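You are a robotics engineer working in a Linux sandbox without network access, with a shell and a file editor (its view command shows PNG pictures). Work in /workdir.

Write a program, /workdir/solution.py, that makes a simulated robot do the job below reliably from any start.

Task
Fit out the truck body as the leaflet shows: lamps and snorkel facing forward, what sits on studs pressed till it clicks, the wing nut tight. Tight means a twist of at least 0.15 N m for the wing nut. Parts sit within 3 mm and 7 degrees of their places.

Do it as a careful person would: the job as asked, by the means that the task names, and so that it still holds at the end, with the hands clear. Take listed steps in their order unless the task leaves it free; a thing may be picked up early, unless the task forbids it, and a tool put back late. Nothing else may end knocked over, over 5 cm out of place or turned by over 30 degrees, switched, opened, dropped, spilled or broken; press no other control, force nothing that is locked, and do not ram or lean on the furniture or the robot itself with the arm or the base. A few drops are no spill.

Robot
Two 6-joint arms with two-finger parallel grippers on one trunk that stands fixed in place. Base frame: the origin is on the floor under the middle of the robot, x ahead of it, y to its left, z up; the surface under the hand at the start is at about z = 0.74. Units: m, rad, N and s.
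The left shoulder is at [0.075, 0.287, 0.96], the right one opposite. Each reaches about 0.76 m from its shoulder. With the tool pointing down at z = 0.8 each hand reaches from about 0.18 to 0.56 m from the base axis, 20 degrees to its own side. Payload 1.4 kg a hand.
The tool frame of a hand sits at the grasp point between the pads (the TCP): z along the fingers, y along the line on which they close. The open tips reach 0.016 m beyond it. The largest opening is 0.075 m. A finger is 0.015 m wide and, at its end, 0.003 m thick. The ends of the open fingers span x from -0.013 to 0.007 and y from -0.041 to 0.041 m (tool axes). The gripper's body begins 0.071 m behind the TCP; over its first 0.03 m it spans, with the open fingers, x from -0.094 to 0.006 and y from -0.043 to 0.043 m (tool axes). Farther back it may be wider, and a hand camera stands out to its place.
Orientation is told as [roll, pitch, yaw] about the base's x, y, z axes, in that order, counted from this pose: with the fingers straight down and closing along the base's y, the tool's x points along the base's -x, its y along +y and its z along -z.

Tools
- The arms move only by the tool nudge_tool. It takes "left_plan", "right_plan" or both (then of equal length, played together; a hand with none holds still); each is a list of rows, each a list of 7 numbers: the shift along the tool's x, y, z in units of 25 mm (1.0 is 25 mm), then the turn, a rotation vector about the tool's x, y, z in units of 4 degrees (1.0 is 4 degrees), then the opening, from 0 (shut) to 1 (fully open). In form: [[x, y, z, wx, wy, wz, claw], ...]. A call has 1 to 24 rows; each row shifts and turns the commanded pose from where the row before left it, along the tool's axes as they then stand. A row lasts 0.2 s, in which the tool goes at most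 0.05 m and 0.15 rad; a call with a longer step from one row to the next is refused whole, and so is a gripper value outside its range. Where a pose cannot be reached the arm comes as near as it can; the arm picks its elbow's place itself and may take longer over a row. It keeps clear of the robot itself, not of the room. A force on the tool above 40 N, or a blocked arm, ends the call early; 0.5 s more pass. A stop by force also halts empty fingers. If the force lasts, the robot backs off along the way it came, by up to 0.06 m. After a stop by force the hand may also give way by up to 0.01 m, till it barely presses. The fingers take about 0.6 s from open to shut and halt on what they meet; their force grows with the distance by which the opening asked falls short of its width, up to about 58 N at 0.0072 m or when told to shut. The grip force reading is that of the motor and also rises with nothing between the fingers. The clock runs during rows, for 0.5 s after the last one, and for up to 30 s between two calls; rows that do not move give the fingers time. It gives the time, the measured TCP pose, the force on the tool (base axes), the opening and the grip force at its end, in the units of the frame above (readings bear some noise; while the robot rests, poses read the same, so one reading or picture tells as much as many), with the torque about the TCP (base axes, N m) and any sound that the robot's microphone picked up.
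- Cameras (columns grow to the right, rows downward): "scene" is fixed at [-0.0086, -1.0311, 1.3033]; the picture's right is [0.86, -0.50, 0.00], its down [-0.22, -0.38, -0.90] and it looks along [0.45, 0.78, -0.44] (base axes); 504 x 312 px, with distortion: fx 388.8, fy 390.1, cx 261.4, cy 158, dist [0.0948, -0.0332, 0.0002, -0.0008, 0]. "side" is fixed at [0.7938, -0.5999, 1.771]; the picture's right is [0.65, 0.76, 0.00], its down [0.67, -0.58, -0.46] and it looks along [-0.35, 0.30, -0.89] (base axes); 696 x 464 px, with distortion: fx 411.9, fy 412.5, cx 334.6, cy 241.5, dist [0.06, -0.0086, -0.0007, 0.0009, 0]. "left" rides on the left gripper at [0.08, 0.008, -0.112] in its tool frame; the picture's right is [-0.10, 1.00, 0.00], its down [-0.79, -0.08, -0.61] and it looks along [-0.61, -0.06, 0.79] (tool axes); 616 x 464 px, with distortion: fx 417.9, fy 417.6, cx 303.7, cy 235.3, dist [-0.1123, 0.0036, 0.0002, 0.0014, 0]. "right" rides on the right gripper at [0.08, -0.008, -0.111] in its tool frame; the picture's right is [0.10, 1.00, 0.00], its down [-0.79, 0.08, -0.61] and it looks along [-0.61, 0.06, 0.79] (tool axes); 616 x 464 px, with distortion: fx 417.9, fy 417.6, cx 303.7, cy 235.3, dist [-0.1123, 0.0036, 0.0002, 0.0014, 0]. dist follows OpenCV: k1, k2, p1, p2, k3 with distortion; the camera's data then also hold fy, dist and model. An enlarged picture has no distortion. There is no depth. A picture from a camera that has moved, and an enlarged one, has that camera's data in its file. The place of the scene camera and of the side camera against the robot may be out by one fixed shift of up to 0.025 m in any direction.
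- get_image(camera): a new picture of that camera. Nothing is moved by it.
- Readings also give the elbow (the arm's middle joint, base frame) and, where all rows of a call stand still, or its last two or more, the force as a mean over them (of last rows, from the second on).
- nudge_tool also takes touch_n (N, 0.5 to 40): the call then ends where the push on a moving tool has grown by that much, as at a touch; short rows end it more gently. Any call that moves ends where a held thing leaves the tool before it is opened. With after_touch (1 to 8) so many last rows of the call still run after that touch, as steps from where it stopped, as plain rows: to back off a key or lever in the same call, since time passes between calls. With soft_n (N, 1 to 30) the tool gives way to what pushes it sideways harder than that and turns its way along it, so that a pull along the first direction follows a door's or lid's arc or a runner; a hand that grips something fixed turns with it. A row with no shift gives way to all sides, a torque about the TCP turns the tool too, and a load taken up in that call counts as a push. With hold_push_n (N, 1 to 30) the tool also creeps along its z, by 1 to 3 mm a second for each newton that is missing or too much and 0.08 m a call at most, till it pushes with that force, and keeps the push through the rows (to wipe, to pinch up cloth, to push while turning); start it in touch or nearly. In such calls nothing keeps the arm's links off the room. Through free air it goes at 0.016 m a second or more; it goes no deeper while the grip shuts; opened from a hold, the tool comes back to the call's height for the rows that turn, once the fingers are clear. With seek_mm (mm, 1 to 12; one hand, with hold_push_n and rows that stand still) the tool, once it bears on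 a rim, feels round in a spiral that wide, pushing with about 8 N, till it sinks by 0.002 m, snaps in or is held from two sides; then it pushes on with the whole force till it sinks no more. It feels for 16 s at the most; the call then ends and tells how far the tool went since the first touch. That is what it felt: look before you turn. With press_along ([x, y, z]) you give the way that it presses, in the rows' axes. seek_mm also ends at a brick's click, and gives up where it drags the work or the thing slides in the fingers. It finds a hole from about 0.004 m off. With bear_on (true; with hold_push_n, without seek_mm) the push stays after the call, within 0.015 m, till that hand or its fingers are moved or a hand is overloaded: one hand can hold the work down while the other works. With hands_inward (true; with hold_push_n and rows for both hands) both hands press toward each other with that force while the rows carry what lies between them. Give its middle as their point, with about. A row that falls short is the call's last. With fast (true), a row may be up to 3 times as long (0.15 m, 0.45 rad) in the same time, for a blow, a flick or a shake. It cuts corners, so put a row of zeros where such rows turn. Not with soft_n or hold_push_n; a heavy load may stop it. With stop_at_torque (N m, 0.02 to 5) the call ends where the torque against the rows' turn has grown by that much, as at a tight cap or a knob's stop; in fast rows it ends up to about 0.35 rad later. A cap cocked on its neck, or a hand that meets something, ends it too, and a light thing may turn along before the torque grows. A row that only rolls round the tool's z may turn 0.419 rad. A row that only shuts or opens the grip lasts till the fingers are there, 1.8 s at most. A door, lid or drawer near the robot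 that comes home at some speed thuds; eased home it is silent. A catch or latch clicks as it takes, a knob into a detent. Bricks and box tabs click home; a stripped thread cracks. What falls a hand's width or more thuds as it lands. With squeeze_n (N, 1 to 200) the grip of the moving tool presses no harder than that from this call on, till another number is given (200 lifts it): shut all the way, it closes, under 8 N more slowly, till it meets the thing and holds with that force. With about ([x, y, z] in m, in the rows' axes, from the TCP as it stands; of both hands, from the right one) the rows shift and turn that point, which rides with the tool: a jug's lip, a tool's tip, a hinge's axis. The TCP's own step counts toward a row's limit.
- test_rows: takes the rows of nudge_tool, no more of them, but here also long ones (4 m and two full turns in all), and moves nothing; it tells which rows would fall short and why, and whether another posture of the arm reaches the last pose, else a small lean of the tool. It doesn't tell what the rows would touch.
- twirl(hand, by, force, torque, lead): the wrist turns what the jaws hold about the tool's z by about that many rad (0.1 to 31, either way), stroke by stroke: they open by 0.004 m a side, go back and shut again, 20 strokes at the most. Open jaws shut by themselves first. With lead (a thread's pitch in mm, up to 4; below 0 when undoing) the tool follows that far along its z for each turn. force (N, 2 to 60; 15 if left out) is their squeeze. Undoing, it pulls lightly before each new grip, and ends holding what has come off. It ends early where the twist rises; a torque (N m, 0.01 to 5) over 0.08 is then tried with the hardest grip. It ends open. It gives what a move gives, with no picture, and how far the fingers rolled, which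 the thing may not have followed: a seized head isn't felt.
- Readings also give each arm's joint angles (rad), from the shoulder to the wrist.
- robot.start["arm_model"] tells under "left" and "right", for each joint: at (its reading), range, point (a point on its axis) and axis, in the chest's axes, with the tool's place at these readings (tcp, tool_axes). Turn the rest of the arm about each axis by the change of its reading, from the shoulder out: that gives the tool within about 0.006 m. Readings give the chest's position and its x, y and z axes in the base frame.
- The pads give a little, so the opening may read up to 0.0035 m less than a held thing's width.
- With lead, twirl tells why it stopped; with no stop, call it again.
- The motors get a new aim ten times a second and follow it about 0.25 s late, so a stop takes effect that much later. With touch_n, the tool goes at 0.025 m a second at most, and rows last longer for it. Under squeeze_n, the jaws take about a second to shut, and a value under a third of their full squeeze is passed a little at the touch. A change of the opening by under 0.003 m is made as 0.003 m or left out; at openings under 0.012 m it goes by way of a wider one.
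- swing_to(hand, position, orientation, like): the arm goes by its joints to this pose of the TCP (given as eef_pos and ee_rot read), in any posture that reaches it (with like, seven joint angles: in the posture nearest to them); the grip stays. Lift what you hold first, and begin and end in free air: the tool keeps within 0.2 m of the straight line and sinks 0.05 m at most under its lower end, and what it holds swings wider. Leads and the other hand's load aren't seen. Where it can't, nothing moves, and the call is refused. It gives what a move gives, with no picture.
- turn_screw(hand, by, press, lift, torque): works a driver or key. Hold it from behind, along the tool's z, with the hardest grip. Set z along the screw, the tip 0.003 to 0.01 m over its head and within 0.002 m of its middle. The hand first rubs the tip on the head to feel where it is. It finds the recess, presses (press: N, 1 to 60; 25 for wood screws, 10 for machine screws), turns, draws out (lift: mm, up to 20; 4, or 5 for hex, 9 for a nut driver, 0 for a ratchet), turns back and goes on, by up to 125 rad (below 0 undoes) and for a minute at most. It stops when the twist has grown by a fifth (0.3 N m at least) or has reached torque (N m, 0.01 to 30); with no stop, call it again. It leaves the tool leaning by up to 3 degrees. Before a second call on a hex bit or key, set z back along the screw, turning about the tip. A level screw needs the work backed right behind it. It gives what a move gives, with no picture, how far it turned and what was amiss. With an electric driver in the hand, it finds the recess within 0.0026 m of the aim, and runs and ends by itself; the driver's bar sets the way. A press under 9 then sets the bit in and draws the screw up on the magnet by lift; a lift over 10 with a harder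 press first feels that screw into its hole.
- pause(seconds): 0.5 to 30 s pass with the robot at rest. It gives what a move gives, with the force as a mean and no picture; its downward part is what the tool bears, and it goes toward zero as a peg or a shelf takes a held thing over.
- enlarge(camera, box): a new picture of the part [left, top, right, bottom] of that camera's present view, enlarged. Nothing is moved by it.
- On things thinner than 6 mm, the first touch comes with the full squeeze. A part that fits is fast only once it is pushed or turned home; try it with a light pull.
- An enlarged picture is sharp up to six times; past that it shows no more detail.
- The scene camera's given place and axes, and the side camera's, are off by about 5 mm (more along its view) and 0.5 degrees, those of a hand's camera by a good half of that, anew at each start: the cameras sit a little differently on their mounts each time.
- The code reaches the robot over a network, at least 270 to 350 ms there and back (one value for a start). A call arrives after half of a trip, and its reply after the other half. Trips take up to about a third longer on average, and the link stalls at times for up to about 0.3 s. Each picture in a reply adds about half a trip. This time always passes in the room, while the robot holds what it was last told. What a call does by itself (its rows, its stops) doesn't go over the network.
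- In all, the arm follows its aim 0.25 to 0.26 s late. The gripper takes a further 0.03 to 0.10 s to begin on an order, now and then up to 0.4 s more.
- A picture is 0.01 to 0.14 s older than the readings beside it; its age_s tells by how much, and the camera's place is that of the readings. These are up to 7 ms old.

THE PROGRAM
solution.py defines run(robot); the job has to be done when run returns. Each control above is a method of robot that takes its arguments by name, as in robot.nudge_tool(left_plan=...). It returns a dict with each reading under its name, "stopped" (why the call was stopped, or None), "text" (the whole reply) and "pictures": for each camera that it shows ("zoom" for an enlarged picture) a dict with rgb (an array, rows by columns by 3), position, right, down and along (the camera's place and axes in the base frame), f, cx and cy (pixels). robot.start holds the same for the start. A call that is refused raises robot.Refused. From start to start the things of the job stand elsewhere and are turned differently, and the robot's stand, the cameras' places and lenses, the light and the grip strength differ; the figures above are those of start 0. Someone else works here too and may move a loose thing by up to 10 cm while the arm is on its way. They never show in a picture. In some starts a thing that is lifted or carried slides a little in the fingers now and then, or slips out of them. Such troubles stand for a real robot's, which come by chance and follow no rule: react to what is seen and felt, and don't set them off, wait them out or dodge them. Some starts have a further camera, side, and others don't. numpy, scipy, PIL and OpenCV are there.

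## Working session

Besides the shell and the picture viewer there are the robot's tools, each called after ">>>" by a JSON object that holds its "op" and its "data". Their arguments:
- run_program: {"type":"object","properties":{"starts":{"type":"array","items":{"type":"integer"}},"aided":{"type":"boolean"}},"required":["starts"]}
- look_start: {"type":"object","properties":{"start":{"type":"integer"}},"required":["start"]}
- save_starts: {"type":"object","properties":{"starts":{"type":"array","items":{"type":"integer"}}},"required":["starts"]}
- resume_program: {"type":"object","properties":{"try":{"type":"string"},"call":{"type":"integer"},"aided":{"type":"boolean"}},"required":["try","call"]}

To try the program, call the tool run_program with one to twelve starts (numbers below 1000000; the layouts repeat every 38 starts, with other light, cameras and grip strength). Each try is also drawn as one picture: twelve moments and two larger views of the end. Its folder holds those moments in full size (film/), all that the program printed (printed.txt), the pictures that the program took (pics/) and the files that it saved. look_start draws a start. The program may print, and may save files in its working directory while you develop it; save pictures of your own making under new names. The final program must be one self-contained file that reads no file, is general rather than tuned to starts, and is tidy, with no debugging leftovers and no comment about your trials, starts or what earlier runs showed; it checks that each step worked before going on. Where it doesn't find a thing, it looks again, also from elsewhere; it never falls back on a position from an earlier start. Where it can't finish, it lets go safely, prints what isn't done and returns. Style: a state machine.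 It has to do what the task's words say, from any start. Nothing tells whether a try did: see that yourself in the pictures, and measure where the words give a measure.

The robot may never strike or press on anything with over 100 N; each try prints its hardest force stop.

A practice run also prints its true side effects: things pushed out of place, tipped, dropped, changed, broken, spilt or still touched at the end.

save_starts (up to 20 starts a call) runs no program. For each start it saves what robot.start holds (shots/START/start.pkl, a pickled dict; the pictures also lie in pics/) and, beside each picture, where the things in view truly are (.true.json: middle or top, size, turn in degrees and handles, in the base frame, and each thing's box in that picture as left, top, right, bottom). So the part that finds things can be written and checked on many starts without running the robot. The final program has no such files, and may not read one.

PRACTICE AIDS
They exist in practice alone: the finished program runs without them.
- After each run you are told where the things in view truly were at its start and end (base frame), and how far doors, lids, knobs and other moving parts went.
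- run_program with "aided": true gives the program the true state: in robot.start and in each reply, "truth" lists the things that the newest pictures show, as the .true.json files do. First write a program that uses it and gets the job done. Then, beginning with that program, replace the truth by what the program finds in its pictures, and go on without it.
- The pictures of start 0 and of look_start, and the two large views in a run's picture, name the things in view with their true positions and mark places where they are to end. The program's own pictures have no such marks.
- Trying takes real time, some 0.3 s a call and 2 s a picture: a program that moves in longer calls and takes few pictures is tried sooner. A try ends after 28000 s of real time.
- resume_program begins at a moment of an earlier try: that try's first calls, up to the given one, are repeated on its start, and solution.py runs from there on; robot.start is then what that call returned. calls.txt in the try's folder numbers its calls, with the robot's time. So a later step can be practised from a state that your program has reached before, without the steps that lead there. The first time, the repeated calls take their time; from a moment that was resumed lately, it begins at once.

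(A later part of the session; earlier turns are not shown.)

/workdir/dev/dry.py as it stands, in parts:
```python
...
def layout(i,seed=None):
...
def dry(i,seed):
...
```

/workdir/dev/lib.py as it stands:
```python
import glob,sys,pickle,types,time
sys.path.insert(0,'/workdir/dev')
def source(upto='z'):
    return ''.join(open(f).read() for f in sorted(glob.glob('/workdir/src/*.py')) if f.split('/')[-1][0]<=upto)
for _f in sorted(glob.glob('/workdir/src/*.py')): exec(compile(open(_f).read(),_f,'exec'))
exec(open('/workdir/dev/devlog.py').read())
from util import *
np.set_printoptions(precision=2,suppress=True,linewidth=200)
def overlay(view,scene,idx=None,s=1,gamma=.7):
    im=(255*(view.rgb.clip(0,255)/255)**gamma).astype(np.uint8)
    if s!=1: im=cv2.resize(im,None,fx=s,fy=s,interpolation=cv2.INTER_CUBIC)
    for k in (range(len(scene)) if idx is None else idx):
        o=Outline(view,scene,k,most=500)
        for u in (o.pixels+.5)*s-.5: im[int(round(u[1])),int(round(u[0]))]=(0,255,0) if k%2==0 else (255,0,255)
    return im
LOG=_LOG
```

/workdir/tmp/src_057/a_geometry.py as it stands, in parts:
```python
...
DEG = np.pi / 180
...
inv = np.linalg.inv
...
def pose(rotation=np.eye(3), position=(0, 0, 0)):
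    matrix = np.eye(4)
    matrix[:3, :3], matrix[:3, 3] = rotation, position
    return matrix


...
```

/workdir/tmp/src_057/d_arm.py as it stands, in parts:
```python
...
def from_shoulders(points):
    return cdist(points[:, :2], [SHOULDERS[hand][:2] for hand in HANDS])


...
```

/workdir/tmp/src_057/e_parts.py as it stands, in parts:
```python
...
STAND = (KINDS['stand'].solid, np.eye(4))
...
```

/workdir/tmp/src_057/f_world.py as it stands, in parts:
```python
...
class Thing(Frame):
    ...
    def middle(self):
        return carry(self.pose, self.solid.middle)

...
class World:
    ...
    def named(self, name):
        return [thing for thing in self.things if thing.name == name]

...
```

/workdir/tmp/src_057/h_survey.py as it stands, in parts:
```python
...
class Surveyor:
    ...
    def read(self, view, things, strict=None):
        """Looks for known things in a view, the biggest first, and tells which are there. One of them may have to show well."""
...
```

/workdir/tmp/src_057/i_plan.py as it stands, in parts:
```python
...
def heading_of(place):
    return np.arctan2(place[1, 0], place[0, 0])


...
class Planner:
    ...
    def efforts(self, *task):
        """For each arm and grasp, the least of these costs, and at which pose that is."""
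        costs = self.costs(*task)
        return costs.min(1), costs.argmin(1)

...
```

```bash
cd /workdir && for d in runs/05[3-7]_start*; do s=${d##*start}; echo "$d L$((s%38)) rescue: $(grep 'PLAN rescue' $d/log.txt | awk '{print $4}' | sort | uniq -c | tr -s ' \n' ' ') | troubles $(grep -c TROUBLE $d/log.txt) | $(grep 'keep' $d/log.txt | tail -1 | awk '{print $1,$5}')"; done | sort -k2,2V | cut -c6-
```

```text
053_start0 L0 rescue:  | troubles 0 | 2485.7 9
056_start40 L2 rescue:  2 board  | troubles 2 | 3927.3 17
054_start3 L3 rescue:  1 nut  | troubles 8 | 4134.1 17
054_start4 L4 rescue:  | troubles 10 | 3540.3 6
055_start42 L4 rescue:  | troubles 13 | 2851.0 15
055_start44 L6 rescue:  | troubles 13 | 3473.0 9
054_start8 L8 rescue:  | troubles 7 | 2753.8 16
056_start47 L9 rescue:  1 board 1 nut  | troubles 4 | 3487.4 17
055_start48 L10 rescue:  1 snorkel  | troubles 7 | 4220.0 17
056_start49 L11 rescue:  | troubles 0 | 
057_start87 L11 rescue:  3 board  | troubles 14 | 2693.6 9
056_start50 L12 rescue:  | troubles 0 | 
057_start88 L12 rescue:  | troubles 6 | 3984.3 17
056_start51 L13 rescue:  1 board 1 snorkel  | troubles 9 | 3182.1 16
054_start15 L15 rescue:  | troubles 11 | 5364.5 15
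055_start53 L15 rescue:  4 nut  | troubles 11 | 3982.2 17
056_start54 L16 rescue:  1 board  | troubles 3 | 4256.7 17
055_start55 L17 rescue:  1 lamp 1 nut 1 water  | troubles 13 | 4186.0 15
055_start56 L18 rescue:  3 board 1 cooler 1 fuel 1 tyre  | troubles 4 | 4228.3 17
056_start57 L19 rescue:  2 board 1 lamp 1 nut  | troubles 4 | 3655.0 17
055_start58 L20 rescue:  2 board 1 nut 1 water  | troubles 12 | 4767.4 17
054_start22 L22 rescue:  | troubles 12 | 3778.9 0
055_start60 L22 rescue:  | troubles 13 | 4263.8 16
057_start61 L23 rescue:  1 lamp 2 snorkel  | troubles 4 | 3662.1 17
057_start62 L24 rescue:  | troubles 4 | 3655.8 17
056_start63 L25 rescue:  1 tyre  | troubles 3 | 3763.3 17
056_start64 L26 rescue:  | troubles 0 | 
057_start102 L26 rescue:  1 board 1 lamp 1 snorkel 1 winch  | troubles 1 | 2932.6 17
056_start65 L27 rescue:  7 board 1 snorkel  | troubles 14 | 3025.8 7
057_start66 L28 rescue:  1 tyre  | troubles 4 | 3915.5 17
054_start30 L30 rescue:  | troubles 3 | 3420.0 17
056_start72 L34 rescue:  | troubles 0 | 
057_start110 L34 rescue:  | troubles 13 | 3826.2 17
056_start74 L36 rescue:  | troubles 0 | 
057_start112 L36 rescue:  1 board 1 water  | troubles 0 | 3164.4 17
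```

```bash
cd /workdir && cat dev/dry.py; ls -t tmp/dry*_*.txt | head -50 | tr '\n' ' '; for L in $(seq 0 37); do f=$(ls -t tmp/dry${L}_*.txt 2>/dev/null | head -1); [ -n "$f" ] && echo "L$L $(grep 'PLAN rescue' $f | awk '{print $4}' | sort | uniq -c | tr -s ' \n' ' ') T$(grep -c TROUBLE $f)"; done | tr '\n' '|'
```

```text
exec(open('/workdir/dev/lib.py').read())
import os;os.chdir('/workdir/tmp');LOG['file']=open('/dev/null','w');LOG['cases']=False
LAY=pickle.load(open('/workdir/L.pkl','rb'))
START=pickle.load(open('/workdir/shots/0/start.pkl','rb'))
def layout(i,seed=None):
    W=World(START)
    for n,p in LAY[i]: Thing(W,n,p)
    ly=W.named('leaflet')[0].middle[1];W.span=np.array([(.4,ly-.62),(.5,ly+.62)])
    if seed is not None:
        rng=np.random.default_rng(seed*100+i)
        for a in W.arms.values(): a.errors[:-6]=(rng.normal(size=len(a.DOUBTS))*a.DOUBTS)[:-6]
    return W


# ---- a dry run: the real job with ideal motion and no pictures
EV=[]
def keep(job,tag=''):
    if LOG['t']>9000: raise SystemExit
    LOG['last']=freeze(job)
def truly(t): return ''
def _move(self,arm,postures,free=True):
    P=np.array(postures);W=self.world;job=self.job
    if len(P):
        if slack(P).min()<-0.035: log('LIMIT',arm.hand,slack(P).min());EV.append('limit')
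        P=P.clip(LOWEST,HIGHEST)
        balls=self.bulk(arm);n=len(hand_balls(0))
        obs=[t for t in W.things if not t.rides_on(arm)]
        for t in obs:
            own=job.move is not None and t is job.move.thing and arm.opening==0
            c=clearance(placed(arm.tool(P),balls[:n]),[(t.solid,t.pose)],0).min() if not own else 1
            c2=clearance(placed(arm.tool(P),balls[n:]),[(t.solid,t.pose)],0).min() if len(balls)>n and not getattr(self,'seating',0) else 1
            if c<-0.0008 or c2<-0.0025: log('HIT',arm.hand,t.name,c/MM,c2/MM);EV.append('hit:'+t.name)
        if shyness(forward(arm.hand,P)).min()<-0.004: log('SHY',shyness(forward(arm.hand,P)).min()/MM);EV.append('shy')
        if self.elbow_room(arm,P,balls).min()<-0.01: log('ARMS',self.elbow_room(arm,P,balls).min()/MM);EV.append('arms')
        arm.q=arm.aim=P[-1];arm.read=forward(arm.hand,arm.q);LOG['t']+=.2*len(P)+1.5
Driver.move=_move
Driver.anchor=lambda self,arm:None
def _play(self,arm,aims,**o): return True
Driver.play=_play
def _grip(self,arm,opening,**o):
    arm.opening=min(opening,OPEN);arm.width=arm.opening if opening>0 else 0 if getattr(self,'poking',0) else self.job.move.grasp.width;LOG['t']+=1.5
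Driver.grip=_grip
def jump(driver,arm,tool):
    q,m=arm.posture(tool);driver.move(arm,[q])
def _settle(self,arm,goal,rows,within,tries=8): jump(self,arm,goal);LOG['t']+=4
Driver.settle=_settle
def _look(self,camera,things,*a): LOG['t']+=1;return {t:True for t in things}
Surveyor.look=_look
Surveyor.survey=lambda self:None
Surveyor.check_facing=lambda *a:None
Surveyor.search=lambda self:None
World.fuse=lambda *a,**k:None
def _land(self,arm,point,drop,force=0): jump(self.driver,arm,shift(-drop*Z)@arm.pose)
Handler.land=_land
def _enter(self,arm,base,seat,attempt):
    self.hover(arm,base,seat,0);self.driver.seating=1;jump(self.driver,arm,base.pose@seat@inv(arm.held.local));self.driver.seating=0;return True
Handler.enter=_enter
def _press(self,arm,point): self.driver.clicks+=1;return True
Handler.press=_press
def _poke(self,arm,thing,tool):
    self.driver.poking=1;self.driver.grip(arm,0);self.driver.poking=0
    self.go(arm,*[shift(h*Z)@thing.pose@tool for h in (.03,.02)]);self.driver.glide(arm,thing.pose@tool);self.driver.glide(arm,shift(.025*Z)@arm.pose,free=False);self.driver.clicks+=1
Handler.poke=_poke
def _tow(self,arm,truck,goal):
    hold=inv(truck.pose)@arm.pose
    for p in slide(truck.pose,goal,.015):
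        truck.local=p;jump(self.driver,arm,p@hold)
        for t in self.world.things:
            if t.parent is None and t is not truck and clearance(placed(t.pose,t.solid.balls),[(truck.solid,p)],0)<0: EV.append('bulldoze:'+t.name)
    EV.append('tow');self.back_off(arm)
Handler.tow=_tow
def _screw(self,arm,nut,start,angle):
    truck=nut.parent;self.driver.grip(arm,.043);tool=truck.pose@start
    self.go(arm,*[shift(h*Z)@tool for h in (.045,.03,.022)]);self.driver.glide(arm,tool)
    post=nut.pose[:3,3];self.driver.move(arm,arm.posture(wound(tool,post,np.linspace(0,angle,9)))[0])
    EV.append(f'stroke{angle/DEG:.0f}/{lean(arm.pose)/DEG:.0f}');self.driver.glide(arm,shift(.03*Z)@arm.pose,free=False)
Handler.screw=_screw
_log=log
def log(*a):
    if a[0] in('TROUBLE',):
        if not any(e[0]=='{' for e in EV): open(f'/workdir/tmp/tr_{LOG["id"]}.z','wb').write(LOG['last'])
        EV.append('{'+f'{a[1]}: {a[2]}'+'}')
        if sum(e[0]=='{' for e in EV)>=int(os.environ.get('FAILS',4)): raise SystemExit
    if a[0]=='PUT': EV.append('put:'+a[1])
    if a[0]=='PLAN' and len(a)>5: LOG['worst']=max(LOG.get('worst',(0,'')),(round(min(a[5]-a[7],99),1),a[1]))
    if a[0]=='BERTH' and norm(a[1]-a[2])>0: EV.append(f'{a[1]}->{a[2]}')
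    if a[0]=='PLAN rescue': EV.append('rescue:'+a[1])
    _log(*a)
_route=Driver.route
def route2(self,arm,goal,margin=.022):
    r=_route(self,arm,goal,margin)
    if margin<.02 and r is not None: EV.append(f'lax{margin*1000:.0f}')
    if r is None and margin<.006:
        LOG['nr']=LOG.get('nr',0)+1
        open(f'/workdir/tmp/nr_{LOG["id"]}_{LOG["nr"]}.z','wb').write(freeze((self.world,arm.hand,goal)))
    return r
Driver.route=route2
def dry(i,seed):
    LOG['id']=f'{i}_{seed}';LOG['nr']=0
    EV.clear();LOG['t']=0;LOG['worst']=(0,'');LOG['file']=open(f'/workdir/tmp/dry{i}_{seed}.txt','w',buffering=1);t0=time.time()
    job=Job(types.SimpleNamespace(start={}),layout(i,seed));job.driver.robot=None;job.driver.job=job;job.driver.reply={'left_finger_force':0,'right_finger_force':0}
    try:
        with contextlib.redirect_stdout(None): job.run(job.survey)
    except SystemExit: pass
    ev=[f'{k}{"*"+str(n) if n>1 else ""}' for k,n in collections.Counter(e for e in EV if not e.startswith('put:')).items()]
    print(i,'OK ' if len(job.fitted)==17 and not sum(job.failures.values()) else 'BAD',len(job.fitted),f'{time.time()-t0:.0f}s t{LOG["t"]:.0f} puts',sum(e.startswith('put:') for e in EV),'P'*('put:pallet' in EV),LOG['worst'][1],LOG['worst'][0],' '.join(ev),flush=True)
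    return job
if __name__=='__main__':
    for a in sys.argv[2:]:
        for i in range(int(a.split('-')[0]),int(a.split('-')[-1])+1): dry(i,int(sys.argv[1]))
tmp/dry12_5.txt tmp/dry24_5.txt tmp/dry11_5.txt tmp/dry23_5.txt tmp/dry2_7.txt tmp/dry20_7.txt tmp/dry4_7.txt tmp/dry23_7.txt tmp/dry22_7.txt tmp/dry3_7.txt tmp/dry21_7.txt tmp/dry1_7.txt tmp/dry19_7.txt tmp/dry0_7.txt tmp/dry36_3.txt tmp/dry17_3.txt tmp/dry35_3.txt tmp/dry14_3.txt tmp/dry32_3.txt tmp/dry10_3.txt tmp/dry24_3.txt tmp/dry6_3.txt tmp/dry23_3.txt tmp/dry2_3.txt tmp/dry18_3.txt tmp/dry1_3.txt tmp/dry37_3.txt tmp/dry16_3.txt tmp/dry34_3.txt tmp/dry15_3.txt tmp/dry33_3.txt tmp/dry13_3.txt tmp/dry31_3.txt tmp/dry12_3.txt tmp/dry30_3.txt tmp/dry11_3.txt tmp/dry29_3.txt tmp/dry28_3.txt tmp/dry27_3.txt tmp/dry9_3.txt tmp/dry26_3.txt tmp/dry8_3.txt tmp/dry7_3.txt tmp/dry25_3.txt tmp/dry5_3.txt tmp/dry22_3.txt tmp/dry4_3.txt tmp/dry3_3.txt tmp/dry21_3.txt tmp/dry20_3.txt L0  1 winch  T1|L1  1 cooler  T0|L2  1 lamp  T5|L3  T0|L4  T0|L5  1 lamp  T0|L6  1 tyre  T0|L7  T0|L8  1 board 1 nut  T0|L9  1 board 1 nut  T0|L10  1 snorkel  T0|L11  4 board  T3|L12  T1|L13  1 board  T0|L14  T0|L15  1 lamp  T0|L16  T0|L17  1 lamp  T3|L18  1 cooler 1 tyre  T1|L19  1 board 1 case 1 extinguisher 2 lamp 1 snorkel 1 winch  T0|L20  1 board  T2|L21  T0|L22  1 snorkel  T0|L23  1 fuel 1 lamp  T0|L24  T0|L25  1 tyre  T0|L26  1 board  T0|L27  T0|L28  1 board 1 tyre  T0|L29  1 board 1 nut  T1|L30  1 lamp  T3|L31  1 nut  T0|L32  1 bull  T0|L33  T3|L34  T0|L35  1 lamp  T3|L36  1 board 1 nut  T0|L37  1 lamp 1 nut  T0|
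```

```bash
cd /workdir && export OMP_NUM_THREADS=1 && cat > tmp/t24.py <<'E'
src=open('/workdir/dev/dry.py').read().split("if __name__")[0]
exec(src)
np.set_printoptions(precision=3,suppress=True,linewidth=200)
for i in range(38):
    W=layout(i); P=Planner(W); truck=W.named('truck')[0]; pal=W.named('pallet')[0]
    out=[]
    for b in W.named('board'):
        obs=[(t.solid,t.pose) for t in W.things if t is not b and t is not truck]+[STAND]
        alone=[(pal.solid,pal.pose),STAND]
        c=P.efforts(b.kind.grasps,b.pose@b.kind.twins,obs)[0].min()
        c2=P.efforts(b.kind.grasps,b.pose@b.kind.twins,alone)[0].min()
        out.append(f'{b.middle[:2]} d{from_shoulders(b.middle[None]).min():.2f} {c:.1f}/{c2:.1f}')
    bad=any('inf' in o for o in out)
    print(i,'*' if bad else ' ',f'pal {pal.middle[:2]} yaw {heading_of(pal.pose)/DEG:.0f}',' | '.join(out))
print(inv(pal.pose)@W.named('board')[0].pose, inv(pal.pose)@W.named('board')[1].pose)
E
python tmp/t24.py; grep -n -A12 "^def pallet\|^def board" src/b_shapes.py
```

```text
0   pal [0.295 0.023] yaw -92 [0.27  0.024] d0.35 0.2/0.2 | [0.32  0.022] d0.38 0.1/0.1
1   pal [ 0.292 -0.064] yaw -58 [ 0.271 -0.077] d0.31 0.0/0.0 | [ 0.314 -0.05 ] d0.36 0.0/0.0
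2 * pal [0.234 0.048] yaw -72 [0.21 0.04] d0.30 inf/inf | [0.258 0.056] d0.31 0.3/0.3
3   pal [ 0.332 -0.096] yaw -102 [ 0.307 -0.091] d0.32 0.0/0.0 | [ 0.356 -0.101] d0.36 0.1/0.1
4   pal [0.386 0.028] yaw -75 [0.362 0.021] d0.41 0.1/0.1 | [0.41  0.034] d0.44 0.1/0.1
5   pal [0.323 0.11 ] yaw -94 [0.298 0.112] d0.30 0.0/0.0 | [0.348 0.108] d0.35 0.0/0.0
6   pal [0.389 0.266] yaw -94 [0.364 0.267] d0.31 0.0/0.0 | [0.414 0.264] d0.36 0.0/0.0
7   pal [0.383 0.139] yaw -73 [0.359 0.132] d0.34 0.0/0.0 | [0.407 0.146] d0.38 0.1/0.1
8   pal [0.284 0.122] yaw -81 [0.259 0.118] d0.27 0.7/0.7 | [0.309 0.126] d0.30 0.0/0.0
9   pal [0.284 0.072] yaw -86 [0.26  0.071] d0.30 0.9/0.9 | [0.309 0.074] d0.34 0.0/0.0
10   pal [0.405 0.003] yaw -92 [0.38  0.004] d0.44 0.1/0.1 | [0.43  0.002] d0.48 0.2/0.2
11 * pal [ 0.232 -0.029] yaw -84 [ 0.207 -0.032] d0.31 inf/inf | [ 0.257 -0.026] d0.34 1.1/1.1
12   pal [0.32  0.005] yaw -68 [ 0.297 -0.005] d0.38 0.1/0.1 | [0.343 0.014] d0.40 0.1/0.1
13 * pal [ 0.251 -0.037] yaw -86 [ 0.226 -0.038] d0.31 inf/inf | [ 0.276 -0.035] d0.34 0.1/0.1
14   pal [ 0.297 -0.075] yaw -83 [ 0.272 -0.079] d0.31 0.1/0.1 | [ 0.322 -0.072] d0.35 0.0/0.0
15   pal [0.34  0.022] yaw -89 [0.315 0.022] d0.38 0.1/0.1 | [0.365 0.022] d0.41 0.1/0.1
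16   pal [ 0.285 -0.024] yaw -106 [ 0.261 -0.017] d0.35 0.3/0.3 | [ 0.309 -0.031] d0.37 0.1/0.1
17   pal [ 0.288 -0.107] yaw -95 [ 0.263 -0.105] d0.28 0.6/0.6 | [ 0.313 -0.109] d0.32 0.0/0.0
18   pal [ 0.374 -0.009] yaw -96 [ 0.349 -0.006] d0.41 0.1/0.1 | [ 0.399 -0.011] d0.45 0.1/0.1
19 * pal [0.233 0.126] yaw -81 [0.209 0.122] d0.23 inf/inf | [0.258 0.129] d0.26 0.8/0.8
20   pal [ 0.398 -0.03 ] yaw -90 [ 0.373 -0.03 ] d0.41 0.1/0.1 | [ 0.423 -0.03 ] d0.45 0.1/0.1
21   pal [0.43  0.008] yaw -111 [0.407 0.017] d0.45 0.1/0.1 | [ 0.454 -0.001] d0.49 0.2/0.2
22   pal [ 0.345 -0.001] yaw -103 [0.32  0.005] d0.39 0.1/0.1 | [ 0.369 -0.007] d0.43 0.1/0.1
23   pal [0.352 0.02 ] yaw -90 [0.327 0.02 ] d0.39 0.1/0.1 | [0.377 0.02 ] d0.42 0.1/0.1
24   pal [ 0.352 -0.085] yaw -76 [ 0.327 -0.091] d0.34 0.0/0.0 | [ 0.376 -0.079] d0.39 0.1/0.1
25   pal [ 0.396 -0.07 ] yaw -123 [ 0.375 -0.056] d0.40 0.1/0.1 | [ 0.417 -0.083] d0.42 0.1/0.1
26 * pal [0.251 0.044] yaw -92 [0.226 0.045] d0.30 inf/inf | [0.276 0.043] d0.34 0.0/0.0
27   pal [ 0.365 -0.093] yaw -74 [ 0.341 -0.1  ] d0.34 0.0/0.0 | [ 0.389 -0.086] d0.39 0.0/0.0
28   pal [0.344 0.053] yaw -117 [0.322 0.064] d0.35 0.0/0.0 | [0.366 0.042] d0.40 0.1/0.1
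29   pal [ 0.329 -0.024] yaw -92 [ 0.304 -0.023] d0.37 0.1/0.1 | [ 0.354 -0.025] d0.40 0.1/0.1
30   pal [ 0.34  -0.052] yaw -90 [ 0.315 -0.052] d0.36 0.1/0.1 | [ 0.365 -0.053] d0.39 0.1/0.1
31   pal [0.335 0.059] yaw -68 [0.312 0.049] d0.36 0.1/0.1 | [0.358 0.068] d0.38 0.1/0.1
32   pal [ 0.294 -0.018] yaw -70 [ 0.271 -0.027] d0.35 0.1/0.1 | [ 0.317 -0.01 ] d0.39 0.1/0.1
33   pal [0.418 0.083] yaw -99 [0.394 0.088] d0.40 0.1/0.1 | [0.443 0.079] d0.44 0.1/0.1
34   pal [0.403 0.009] yaw -109 [0.38  0.017] d0.43 0.1/0.1 | [0.427 0.   ] d0.47 0.1/0.1
35   pal [0.301 0.087] yaw -110 [0.278 0.096] d0.30 0.0/0.0 | [0.324 0.079] d0.34 0.0/0.0
36   pal [0.248 0.037] yaw -58 [0.227 0.023] d0.32 1.6/1.6 | [0.27 0.05] d0.33 0.0/0.0
37   pal [0.336 0.029] yaw -88 [0.311 0.029] d0.37 0.1/0.1 | [0.361 0.03 ] d0.40 0.1/0.1
[[ 1.     0.     0.    -0.   ]
 [ 0.     1.     0.    -0.025]
 [ 0.     0.     1.     0.012]
 [ 0.     0.     0.     1.   ]] [[1.    0.    0.    0.   ]
 [0.    1.    0.    0.025]
 [0.    0.    1.    0.012]
 [0.    0.    0.    1.   ]]
110:def board():
111-    top = 7.6
112-    return [(slab(99.6, 27.8, 0, top), 'orange', 'all')] + \
113-           [(disc(2.8, (top - -0.0, top + 1 / 20), at=(side * 29.0, 0, 0), sides=12), 'hole', 'outline') for side in SIDES]
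114-
115-
116:def pallet():
117-    width, deck = 83.7, 3.6
118-    return [(slab(71.5, width, 0, deck), 'wood', 'outline')] + [(slab(7.6, width, deck, 11.5) + (side * 16.0, 0, 0), 'wood', 'all') for side in SIDES]
119-
120-
121-def latches(spacing, reach, low, high):
122-    return [(slab(6, 1, low, high) + (way * spacing, side * (reach - 1 / 2), 0), 'steel', 'outline') for way in SIDES for side in SIDES]
123-
124-
125-def case():
126-    return [(rounded(slab(56.3, 34.4, 0, 28.2), 1.2), 'green', 'outline')] + latches(14.0, 18.4, 15.6, 24.2)
127-
128-
```

```bash
cd /workdir && echo 88; sed -n 2508,2816p runs/057_start88/log.txt | grep -E "SCREW|stroke|settled|nut \[|TROUBLE|tighten|adrift" | cut -c1-150 | tail -42; echo 62; sed -n 688,702p runs/057_start62/log.txt | cut -c1-170; echo 61; sed -n 1872,1897p runs/057_start61/log.txt | grep -v -e '->' | cut -c1-170
```

```text
88
3558.2   stroke 15 False M [-0.06 -0.01 -0.29] F [0 0.70 0.80] w 30.20 30.20 turned 2.48
3559.7    tighten M [-0.17 -0.21 0.25] F [-6.50 3.80 -0.20] w 30.20
3561.2    tighten M [-0.08 -0.20 0.19] F [-6.20 3.90 1.40] w 30.20
3562.7    tighten M [-0.15 -0.22 0.23] F [-6.10 5.50 0.10] w 30.20
3564.1    tighten M [-0.16 -0.20 0.24] F [-6.10 4.80 0.90] w 30.20
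3565.7    tighten M [-0.20 -0.25 0.24] F [-6.10 4.80 -0.50] w 30.20
3568.7     nut [0.20 -0.22 0.30] 71.85
3576.8   settled 2 1.02
3580.0   stroke 16 False M [-0.01 -0.07 -0.14] F [-0.70 -0.20 0.20] w 29.80 29.60 turned 359.14
3581.5    tighten M [-0.08 -0.14 0.39] F [-7 3.50 -0.10] w 29.60
3582.9    tighten M [-0.32 -0.25 0.38] F [-6 4.80 -0.80] w 29.60
3584.5    tighten M [-0.30 -0.19 0.36] F [-6.40 4.30 -0.80] w 29.60
3585.9    tighten M [-0.32 -0.23 0.40] F [-7.90 3.90 0.50] w 29.60
3587.4    tighten M [-0.02 0.06 0.37] F [-5.80 2.80 0.40] w 29.60
3590.3     nut [0.12 -0.28 0.23] 66.97
3598.1   settled 2 1.94
3612.4   stroke 17 False M [-0.02 0.01 -0.08] F [0.30 -0.10 -0.60] w 29.80 0.00 turned 180.18
3613.9    tighten M [0.04 -0.07 0.06] F [5.20 -3.20 -1.30] w 0.00
3615.5    tighten M [-0.05 -0.04 0.04] F [5.10 -3 -1.10] w 0.00
3617.0    tighten M [-0.07 -0.02 0.11] F [4.90 -2.80 -1.10] w 0.00
3618.6    tighten M [-0.05 0.03 0.04] F [4.70 -4 0.50] w 0.00
3620.0    tighten M [-0.11 -0.04 0.09] F [4.90 -4.60 -0.20] w 0.00
3623.2     nut [0.03 0.09 0.27] 59.70
3639.1   adrift [2.84 -4.29 19.69 118 -47.81 10.87]
3642.1   adrift [2.73 -7.36 26.63 109 -35.34 17.74]
3645.0   adrift [1.64 -6.27 26.54 108 -36.98 16.11]
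3645.0   settled 3 37.80
3645.0 TROUBLE screw the left arm does not get where it should
3649.1 SCREW 1.25 left lean 6.04 stroke 165.00
3665.9   settled 2 1.39
3677.9   stroke 0 False M [-0.01 0.02 -0.05] F [-0.20 0 -0.50] w 30.70 0.00 turned 147.04
3679.4    tighten M [-0.09 0.02 0.05] F [6.30 -3.80 -1] w 0.00
3680.9    tighten M [-0.06 -0.05 0.08] F [6.90 -2.70 -0.20] w 0.00
3682.3    tighten M [-0.03 0.01 0.05] F [7.20 -2.50 -0.80] w 0.00
3683.9    tighten M [-0.10 -0.04 0.10] F [6.60 -3.50 0.40] w 0.00
3685.4    tighten M [-0.04 -0.03 0.05] F [5 -4.90 -1.30] w 0.00
3688.5     nut [0.15 -0.22 1.36] 38.80
3702.5   adrift [12.10 -0.95 0.12 37.46 -71.07 5.66]
3705.2   adrift [11.83 -0.12 -0.35 35.89 -69.04 3.39]
3708.0   adrift [10.60 -0.34 0.25 35.76 -69.33 3.37]
3708.0   settled 3 19.68
3708.0 TROUBLE screw the left arm does not get where it should
62
 686.0   landed 0.34 [-3.18 -0.78 0.48 -0.10 0.83 0.07]
 691.1    see left fuel can wide 0.82 197.32 0.75 [-1.00 0.01 1.63 -0.01 -0.28 0.29]
 691.1    -> v138_691_left.jpg
 691.1 == keep 316 0  wall 672 cpu 135 span [-0.15 -0.71 0.47 0.50]
 691.1 PLAN nut direct inf best 8.13 further 4.87 take 0.08 final 0.06 211
 691.1 TAKE nut right (-3, 0, 13) [0.16 0.99 0] lean 17.58 q [1.01 1.31 0.66 1.21 1.89 -0.83]
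 691.1 TROUBLE fetch the right arm cannot reach there
 691.1 == keep 316 0  wall 675 cpu 137 span [-0.15 -0.71 0.47 0.50]
 691.1 BERTH [0.53 -0.21] [0.38 0.08] ['nut', 'lamp', 'lamp', 'lamp']
 691.1 PLAN nut direct inf best 9.62 further 4.86 take 0.08 final 0.06 211
 691.1 TAKE nut right (-3, 0, 13) [0.16 0.99 0] lean 17.58 q [1.01 1.31 0.66 1.21 1.89 -0.83]
 691.1 TROUBLE fetch the right arm cannot reach there
 691.1 == keep 316 0  wall 682 cpu 143 span [-0.15 -0.71 0.47 0.50]
 691.1 BERTH [0.53 -0.21] [0.40 -0.24] ['lamp', 'lamp', 'lamp', 'snorkel']
 691.1 PLAN lamp direct inf best 5.81 further 4.88 take 0.05 final 0.22 211
61
1951.0 PLAN snorkel direct inf best 15.24 further 13.95 take 0.31 final 0.03 331
1951.0 TAKE snorkel right (0, 0, 22) [1 0 0] lean 19.70 q [-0.58 1.12 0.97 0.69 1.75 0.44]
1965.2    grid right 0.89 1148.44 3.58
1965.2    see right snorkel  0.82 220.43 1.73 [0.08 1.15 -1.16 0.26 0.12 -0.47]
1965.2    see right snorkel  0.86 209.36 1.22 [-0.13 1.22 -1.24 0.24 0.09 -0.26]
1965.2    faces snorkel 2.95 2.49 0.28 TRUE [3.5, 1.9, 0.3] c [0.519, -0.62, 0.748] yaw 30.0 tilt 93 z [0.737, 0.759]
1969.5    see right snorkel wide 0.83 202.62 3.27 [-0.87 1.53 -0.96 0.26 0.09 -0.08]
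1971.9     trim 7.76 [0 -10 -7 2 -5 2] [-2 -16 15 -6 -12 -1]
1973.6     trim 4.70 [0 -2 -5 -8 0 -5] [-2 -3 -1 -26 -1 -5]
1975.2     trim 3.63 [4 0 0 14 10 6] [1 0 3 11 5 1]
1975.2   settled 3 1.75
1977.9    see right snorkel wide 0.79 198.53 6.06 [-1.80 1.20 -1.90 0.11 -0.05 -0.13]
1980.2     trim 2.70 [0 -5 -1 8 0 -6] [1 -0 -5 10 -0 -4]
1981.9     trim 1.31 [6 0 0 0 20 0] [4 -0 2 -1 17 0]
1983.5     trim 1.93 [0 -3 0 0 -7 -5] [-2 -1 0 1 -13 -4]
1985.2     trim 1.68 [0 -3 0 0 4 5] [-1 -1 11 -4 4 1]
1987.0     trim 5.30 [0 -5 -5 -2 -3 8] [-1 -4 10 -11 -4 6]
1987.0   settled 5 5.09
1988.7   shut 19.20 of 11.40 56.80 [3.80 -1.06 3.22 0.21 0.34 -0.26]
1988.7 TROUBLE fetch the fingers missed the snorkel
1993.8 == keep 958 8  wall 1416 cpu 225 span [-0.10 -0.80 0.52 0.50]
1993.8 BERTH [0.38 -0.12] [0.38 -0.12] []
```

```bash
cd /workdir && echo 110; sed -n 1985,2108p runs/057_start110/log.txt | grep -E "TAKE|FIT|in hand|landed|feel|TROUBLE|press|seated" | cut -c1-130 | awk 'NR<=32'; sed -n 2625,2646p runs/057_start110/log.txt | grep -v -e '->' -e grid | cut -c1-170; echo 61;  sed -n 1280,1406p runs/057_start61/log.txt | grep -E "TAKE|FIT|in hand|landed|TROUBLE|press|seated" | cut -c1-130
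```

```text
110
2336.7   landed [0.32 1.20 3.85 -0.28 -0.90 0.07] F [-1 -1.70 4.10]
2338.4    feel 3.61 2.37 drag 1.05 urge 14.00 sunk 3.42
2340.4   press 24.00 F [-2.20 -0.40 23.90] clicks 0
2342.0   press 32.40 F [-3.70 -1.30 31.20] clicks 0
2344.9   seated? 5.53 0.80 0.58
2364.6   landed [0.92 0.60 3.37 0.79 0.38 0.07] F [-4.10 -2.10 3.20]
2366.2    feel 4.85 2.04 drag 1.05 urge 14.00 sunk 2.15
2367.8    feel -3.88 5.85 drag 1.14 urge 11.50 sunk 2.89
2371.2 TROUBLE fit the bull bar did not go into its place
2956.9     trim 1.33 [5 0 0 0 9 -3] [3 -0 -2 2 9 -4]
2956.9   settled 3 1.19
2960.8   shut 30.70 of 31.60 54.10 [-1.33 1.22 2.13 0.37 -1.39 -0.45]
2963.2    see left nut wide 0.82 102.64 2.53 [-0.39 -0.13 -1.07 0.99 1.15 0.14]
2963.2   in hand [1.93 -0.39 -1.81 -0.42 2.17 0.99] [1.06 0.27 0.34 1.15 1.25 1.60]
2963.2 PUT nut [0.53 -0.04 0.74] lean 51.53
2973.4    see left truck  0.63 205.55 6.09 [-0.68 1.12 -0.34 0.11 0.23 0.03]
2973.4    see left cooler  0.33 27.89 1.29 [0.52 -0.15 -0.44 -0.13 -0.39 0.05]
2973.4    see left water can  0.72 24.88 1.07 [3.45 -1.89 -0.61 1.22 1.04 -0.30]
2973.4    see left extinguisher  0.72 52.67 2.88 [4.47 4.37 -0.35 -1.41 -1.30 0.74]
2973.4    see left pallet  0.38 518.72 18.48 [1.18 -0.67 -0.60 -0.72 -0.49 0.06]
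2973.4    see left nut wide 0.78 99.75 39.45 [0.76 1.03 1.19 -0.25 0.23 -0.80]
2973.4    see left nut wide 0.84 105.80 0.30 [-0.52 1.07 0.89 -0.55 -1.10 4.40]
2973.4 TROUBLE put_down the left arm cannot reach that far
2973.4 PUT nut [0.39 0.44 0.74] lean 50.25
2990.2    see left truck  0.68 654.87 6.44 [-0.06 0.34 1.17 -0.11 0.33 -0.23]
61
1376.5   landed [0.97 0.34 6.53 -0.80 0.10 -0.44] F [-3.40 0.20 3.10]
1400.8   landed [0.38 3.48 5.31 -0.07 -0.47 -0.07] F [-0.90 0.90 2.70]
1409.5   press 23.77 F [0.30 1.40 21.90] clicks 0
1412.4   seated? 4.41 2.82 1.75
1429.2   landed [-0.01 -1.84 6.96 -0.97 0.60 -0.17] F [-1.80 1.20 4.10]
1446.4   landed [0.07 0.10 6.71 -0.44 0.46 -0.22] F [-2.50 0.80 4]
1461.1 TROUBLE fit the lamp did not go into its place
```

```bash
cd /workdir && sed -n '2508,$p' runs/057_start88/log.txt | grep -E "SCREW|stroke|nut \[|TROUBLE|tighten|!!" | cut -c1-120 | awk '{ if ($2=="tighten") {printf " t%s", $6} else printf "\n%s", $0 }' | tr -s ' '; tail -8 runs/057_start88/printed.txt | cut -c1-400; ls runs/057_start88 | tail -30 | tr '\n' ' '
```

```text
3085.3 stroke 0 True M [-0.11 -0.26 0.12] F [4.50 -2.50 0.60] w 19.20 12.20 turned 179.99
3088.2 nut [0.27 7.03 0.49] -17.05
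3120.9 stroke 1 True M [-0.11 -0.47 0.08] F [3.90 -3.60 0.40] w 12.10 12.20 turned 179.47
3123.8 nut [0.24 6.80 0.41] -17.66
3157.8 stroke 2 True M [-0.03 -0.58 0.11] F [4.20 -3.20 -0.20] w 12.40 12.20 turned 179.69
3160.8 nut [0.25 6.50 0.37] -16.96
3190.9 stroke 3 True M [0.11 -0.34 0.08] F [4.40 -3.50 -1.10] w 12.20 12.20 turned 179.74
3193.9 nut [0.19 6.08 0.25] -17.44
3228.3 stroke 4 True M [0.05 -0.24 0.11] F [5.40 -3.10 -0.10] w 12.10 12.20 turned 179.81
3231.2 nut [0.15 5.64 0.27] -17.59
3260.2 stroke 5 True M [0.11 -0.36 0.07] F [5.30 -3.60 -1.20] w 12.20 12.20 turned 179.79
3263.2 nut [0.13 5.21 0.36] -17.56
3292.1 stroke 6 True M [-0.01 -0.24 0.09] F [4.90 -3 -0.30] w 12.20 12.20 turned 179.80
3295.1 nut [0.16 4.81 0.80] -15.00
3325.6 stroke 7 True M [0.08 -0.27 0.07] F [5.10 -4.60 -1.30] w 12.20 12.20 turned 179.88
3328.5 nut [0.11 4.40 0.36] -17.56
3360.1 stroke 8 True M [-0.06 -0.57 0.08] F [4.20 -3.40 -2.10] w 12.20 12.20 turned 179.61
3363.1 nut [0.08 3.87 0.62] -16.03
3394.9 stroke 9 True M [0.07 -0.21 0.08] F [5.70 -4.60 -1.20] w 12.10 12.10 turned 179.98
3397.9 nut [0.11 3.37 0.25] -18.29
3427.9 stroke 10 True M [0.20 -0.26 0.12] F [4.80 -4 -0.30] w 12.20 12.20 turned 179.96
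3431.0 nut [0.11 2.98 0.87] -15.15
3462.2 stroke 11 True M [-0.04 -0.49 0.08] F [2.20 -2.60 -1.90] w 12.10 12.20 turned 179.97
3465.2 nut [0.12 2.53 0.87] -14.48
3490.1 stroke 12 False M [0.11 0.04 0.40] F [-5.10 3.80 1.20] w 12.10 12.60 turned 87.60 t0.42] t0.39] t0.37] t0.42] t0.37]
3500.3 nut [0.14 1.79 0.01] -5.83
3515.6 !! nudge_tool stopped in row 4 (left hand): the torque grew by the amount asked; the commanded pose is now the 
3515.6 stroke 13 False M [-0.12 -0.05 -0.27] F [0.30 -0.90 -0.60] w 30.60 30.60 turned 0.44 t0.25] t0.25] t0.31] t0.26] t0.33]
3526.2 nut [0.46 0.56 5.59] 71.08
3537.1 !! nudge_tool stopped in row 4 (left hand): the torque grew by the amount asked; the commanded pose is now the 
3537.1 stroke 14 False M [-0.03 -0.05 -0.33] F [-0.20 -1 0.70] w 30.40 30.40 turned 1.64 t0.28] t0.25] t0.27] t0.26] t0.24]
3547.4 nut [1.00 0.11 4.40] 13.89
3558.2 !! nudge_tool stopped in row 4 (left hand): the torque grew by the amount asked; the commanded pose is now the 
3558.2 stroke 15 False M [-0.06 -0.01 -0.29] F [0 0.70 0.80] w 30.20 30.20 turned 2.48 t0.25] t0.19] t0.23] t0.24] t0.24]
3568.7 nut [0.20 -0.22 0.30] 71.85
3580.0 !! nudge_tool stopped in row 3 (left hand): the torque grew by the amount asked; the commanded pose is now the 
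3580.0 stroke 16 False M [-0.01 -0.07 -0.14] F [-0.70 -0.20 0.20] w 29.80 29.60 turned 359.14 t0.39] t0.38] t0.36] t0.40] t0.37]
3590.3 nut [0.12 -0.28 0.23] 66.97
3612.4 !! nudge_tool stopped in row 22 (left hand): the held thing left the tool; the commanded pose is now the measur
3612.4 stroke 17 False M [-0.02 0.01 -0.08] F [0.30 -0.10 -0.60] w 29.80 0.00 turned 180.18 t0.06] t0.04] t0.11] t0.04] t0.09]
3623.2 nut [0.03 0.09 0.27] 59.70
3645.0 TROUBLE screw the left arm does not get where it should
3649.1 SCREW 1.25 left lean 6.04 stroke 165.00
3677.9 !! nudge_tool stopped in row 17 (left hand): the held thing left the tool; the commanded pose is now the measur
3677.9 stroke 0 False M [-0.01 0.02 -0.05] F [-0.20 0 -0.50] w 30.70 0.00 turned 147.04 t0.05] t0.08] t0.05] t0.10] t0.05]
3688.5 nut [0.15 -0.22 1.36] 38.80
3708.0 TROUBLE screw the left arm does not get where it should
3787.2 SCREW 0.58 right lean 0.01 stroke 165.00
3831.2 !! nudge_tool stopped in row 5 (right hand): the torque grew by the amount asked; the commanded pose is now the
3831.2 stroke 0 False M [0.10 -0.17 -0.12] F [3.40 3.50 2.60] w 12.40 12.40 turned 7.31 t0.31] t0.26] t0.33] t0.25] t0.24]
3841.7 nut [0.12 0.78 0.25] -14.92
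3856.5 stroke 1 False M [0.01 -0.22 1.25] F [-8.80 -3 0.70] w 12.40 15.80 turned 75.40 t0.65]
3861.1 nut [0.06 0.59 0.30] 31.28Everything is fitted.
t 3994.3 cpu 315 pics 515 fitted 17 failures 5.5
v501_3922_left.pk v502_3925_left.jpg v502_3925_left.pk v503_3928_left.jpg v503_3928_left.pk v504_3931_left.jpg v504_3931_left.pk v505_3934_left.jpg v505_3934_left.pk v506_3937_left.jpg v506_3937_left.pk v507_3944_left.jpg v507_3944_left.pk v508_3953_left.jpg v508_3953_left.pk v509_3953_left.jpg v509_3953_left.pk v510_3957_left.jpg v510_3957_left.pk v511_3961_left.jpg v511_3961_left.pk v512_3965_left.jpg v512_3965_left.pk v513_3972_left.jpg v513_3972_left.pk v514_3972_left.jpg v514_3972_left.pk v515_3984_left.jpg v515_3984_left.pk world.pkl 
```

```bash
cd /workdir && for d in runs/05[4-7]_start*; do if grep -q SCREW $d/log.txt; then echo; echo -n "${d#runs/} "; grep -E "SCREW|stroke|nut \[|tighten" $d/log.txt | tr -d '[]' | awk '{ if ($2=="SCREW") printf "|%s lean %s %s: ", $4,$6,$8; else if ($2=="tighten") printf " t%s", $6; else if ($2=="stroke") {f=($4=="False"); if ($3==0) first=1; if (f) printf " s%s(M%s w%s>%s %d°)", $3,$8,$14,$15,$17; } else if ($2=="nut") { if (f||first) printf " h%s/%d;", $4,$6; first=0 } }' | cut -c1-420; fi; done; cat runs/057_start88/calls.txt | tail -3; ls runs/057_start88 | grep -v '^v[0-9]\|^j[0-9]'
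```

```text
054_start3 |left lean 6.08 180.00:  h7.09/14; s11(M0.91 w12.20>12.50 175°) t0.57 h1.21/19;

054_start30 |right lean 5.98 180.00:  h7.38/11; s12(M0.94 w12.20>12.20 174°) t0.53 h1.24/23;

054_start8 |left lean 6.07 180.00:  h6.61/13; s1(M-0.06 w30.70>30.70 157°) t0.07 t0.08 t0.11 t0.09 t0.08 h5.79/13; s10(M-0.07 w29.20>12.20 16°) t0.11 t0.07 t0.08 t0.10 t0.09 h0.38/-12; s13(M0.80 w12.20>12.20 175°) t0.46 h0.10/22;

055_start48 |left lean 6.00 180.00:  h6.74/12; s12(M-0.02 w30.70>0.00 179°) t0.08 t0.07 t0.07 t0.12 t0.07 h0.85/59; s13(M0.38 w16.60>16.60 355°) t0.55 h1.00/34;

055_start53 |right lean 6.01 180.00:  h6.98/-8; s12(M0.61 w12.00>12.00 86°) t0.50 h1.69/22;

055_start56 |left lean 6.13 180.00:  h6.71/73; s11(M0.68 w12.20>12.20 176°) t0.53 h0.24/18;

055_start58 |left lean 0.04 180.00:  h6.99/17; s12(M-0.08 w12.20>12.20 40°) t0.29 t0.29 t0.31 t0.31 t0.32 h1.19/18; s13(M-0.21 w12.20>12.20 47°) t0.11 t0.11 t0.09 t0.16 t0.10 h0.83/17; s14(M1.02 w12.20>12.20 83°) t0.53 h0.63/21;

056_start40 |left lean 6.06 180.00:  h7.41/-13; s12(M0.07 w12.20>12.20 84°) t0.49 h0.47/19;

056_start47 |left lean 6.07 180.00:  h7.17/14; s1(M-0.09 w30.80>30.80 172°) t0.07 t0.08 t0.07 t0.08 t0.09 h6.40/13; s8(M-0.12 w30.80>30.80 4°) t0.06 t0.07 t0.09 t0.09 t0.10 h1.94/16; s12(M-0.17 w12.10>12.10 159°) t0.26 t0.29 t0.29 t0.23 t0.31 h0.28/17; s13(M0.50 w14.70>14.70 355°) t0.67 h0.52/25;

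056_start51 |right lean 6.04 180.00:  h6.94/62; s11(M0.69 w12.00>12.20 176°) t0.52 h0.97/19;

056_start54 |right lean 6.05 180.00:  h7.04/-9; s12(M-0.20 w12.00>12.00 77°) t0.22 t0.19 t0.20 t0.21 t0.22 h-0.03/18; s13(M-0.39 w12.20>12.00 76°) t0.06 t-0.03 t-0.05 t-0.01 t-0.02 h-0.02/15; s14(M0.09 w12.00>2.90 56°) t0.43 t0.37 t0.41 t0.42 t0.40 h0.02/1; s15(M-0.41 w27.60>12.00 76°) t0.12 t0.08 t0.07 t0.09 t0.07 h-0.01/16; s16(M0.62 w27.10>12.20 86°) t0.43 t0.50 h0.02/19;

056_start57 |left lean 6.04 180.00:  h6.98/-12; s12(M-0.33 w12.20>12.20 77°) t0.14 t0.10 t0.07 t0.07 t0.08 h1.37/16; s13(M0.63 w27.20>12.20 86°) t0.51 h0.93/20;

056_start63 |left lean 6.07 180.00:  h7.26/11; s5(M-0.09 w30.80>30.80 28°) t0.09 t0.08 t0.08 t0.11 t0.11 h3.26/12; s12(M0.03 w12.20>11.90 167°) t0.44 t0.49 h0.10/20;

057_start102 |right lean 6.05 180.00:  h7.56/-5; s12(M-0.11 w12.10>12.10 34°) t0.36 t0.33 t0.35 t0.30 t0.35 h0.77/-4; s13(M-0.13 w12.10>12.20 34°) t0.30 t0.27 t0.27 t0.29 t0.29 h0.86/-16; s14(M0.64 w12.10>12.10 86°) t0.47 h0.59/20;

057_start110 |right lean 6.07 180.00:  h7.29/-2; s12(M0.82 w12.20>12.20 84°) t0.54 h1.62/21;

057_start112 |left lean 6.04 180.00:  h5.68/19; s12(M-0.08 w12.10>12.10 39°) t0.33 t0.29 t0.34 t0.31 t0.34 h0.40/18; s13(M-0.06 w12.10>12.20 5°) t0.42 t0.29 t0.39 t0.32 t0.34 h-0.09/-17; s14(M0.17 w12.10>12.20 71°) t0.56 h0.04/19;

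057_start61 |left lean 6.07 180.00:  h7.77/9; s2(M-0.06 w31.00>31.00 13°) t0.08 t0.07 t0.08 t0.08 t0.09 h6.03/11; s12(M0.89 w12.10>12.10 175°) t0.54 h1.63/20;

057_start62 |right lean 6.08 180.00:  h6.76/-6; s12(M0.59 w12.20>12.20 86°) t0.53 h0.99/20;

057_start66 |right lean 0.08 165.00:  h7.31/17; s12(M0.92 w12.20>12.50 77°) t0.54 h1.32/20;

057_start88 |left lean 6.04 180.00:  h7.03/-17; s12(M0.40 w12.10>12.60 87°) t0.42 t0.39 t0.37 t0.42 t0.37 h1.79/-5; s13(M-0.27 w30.60>30.60 0°) t0.25 t0.25 t0.31 t0.26 t0.33 h0.56/71; s14(M-0.33 w30.40>30.40 1°) t0.28 t0.25 t0.27 t0.26 t0.24 h0.11/13; s15(M-0.29 w30.20>30.20 2°) t0.25 t0.19 t0.23 t0.24 t0.24 h-0.22/71; s16(M-0.14 w29.80>29.60 359°) t0.39 t0.38 t0.36 t0.40 t0.37 h-0.28/66; s17(M-0.08 w29.80>0.00 180°) t0.06 t0.04
1912 3984.7 s enlarge
1913 3991.0 s nudge_tool
1914 3994.3 s nudge_tool
c001_identify.z
c002_identify.z
c003_identify.z
c004_identify.z
c005_identify.z
c006_identify.z
c007_identify.z
c008_identify.z
c009_identify.z
c010_identify.z
c011_identify.z
c012_identify.z
c013_identify.z
c014_identify.z
c015_identify.z
c016_identify.z
c017_identify.z
c018_identify.z
c019_identify.z
c020_identify.z
c021_identify.z
c022_identify.z
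c023_identify.z
c024_identify.z
c025_identify.z
c026_identify.z
c027_identify.z
c028_identify.z
c029_identify.z
c030_identify.z
c031_identify.z
c032_identify.z
c033_identify.z
calls.txt
film
film.png
log.txt
pics
printed.txt
solution.py
trace.pkl
world.pkl
```

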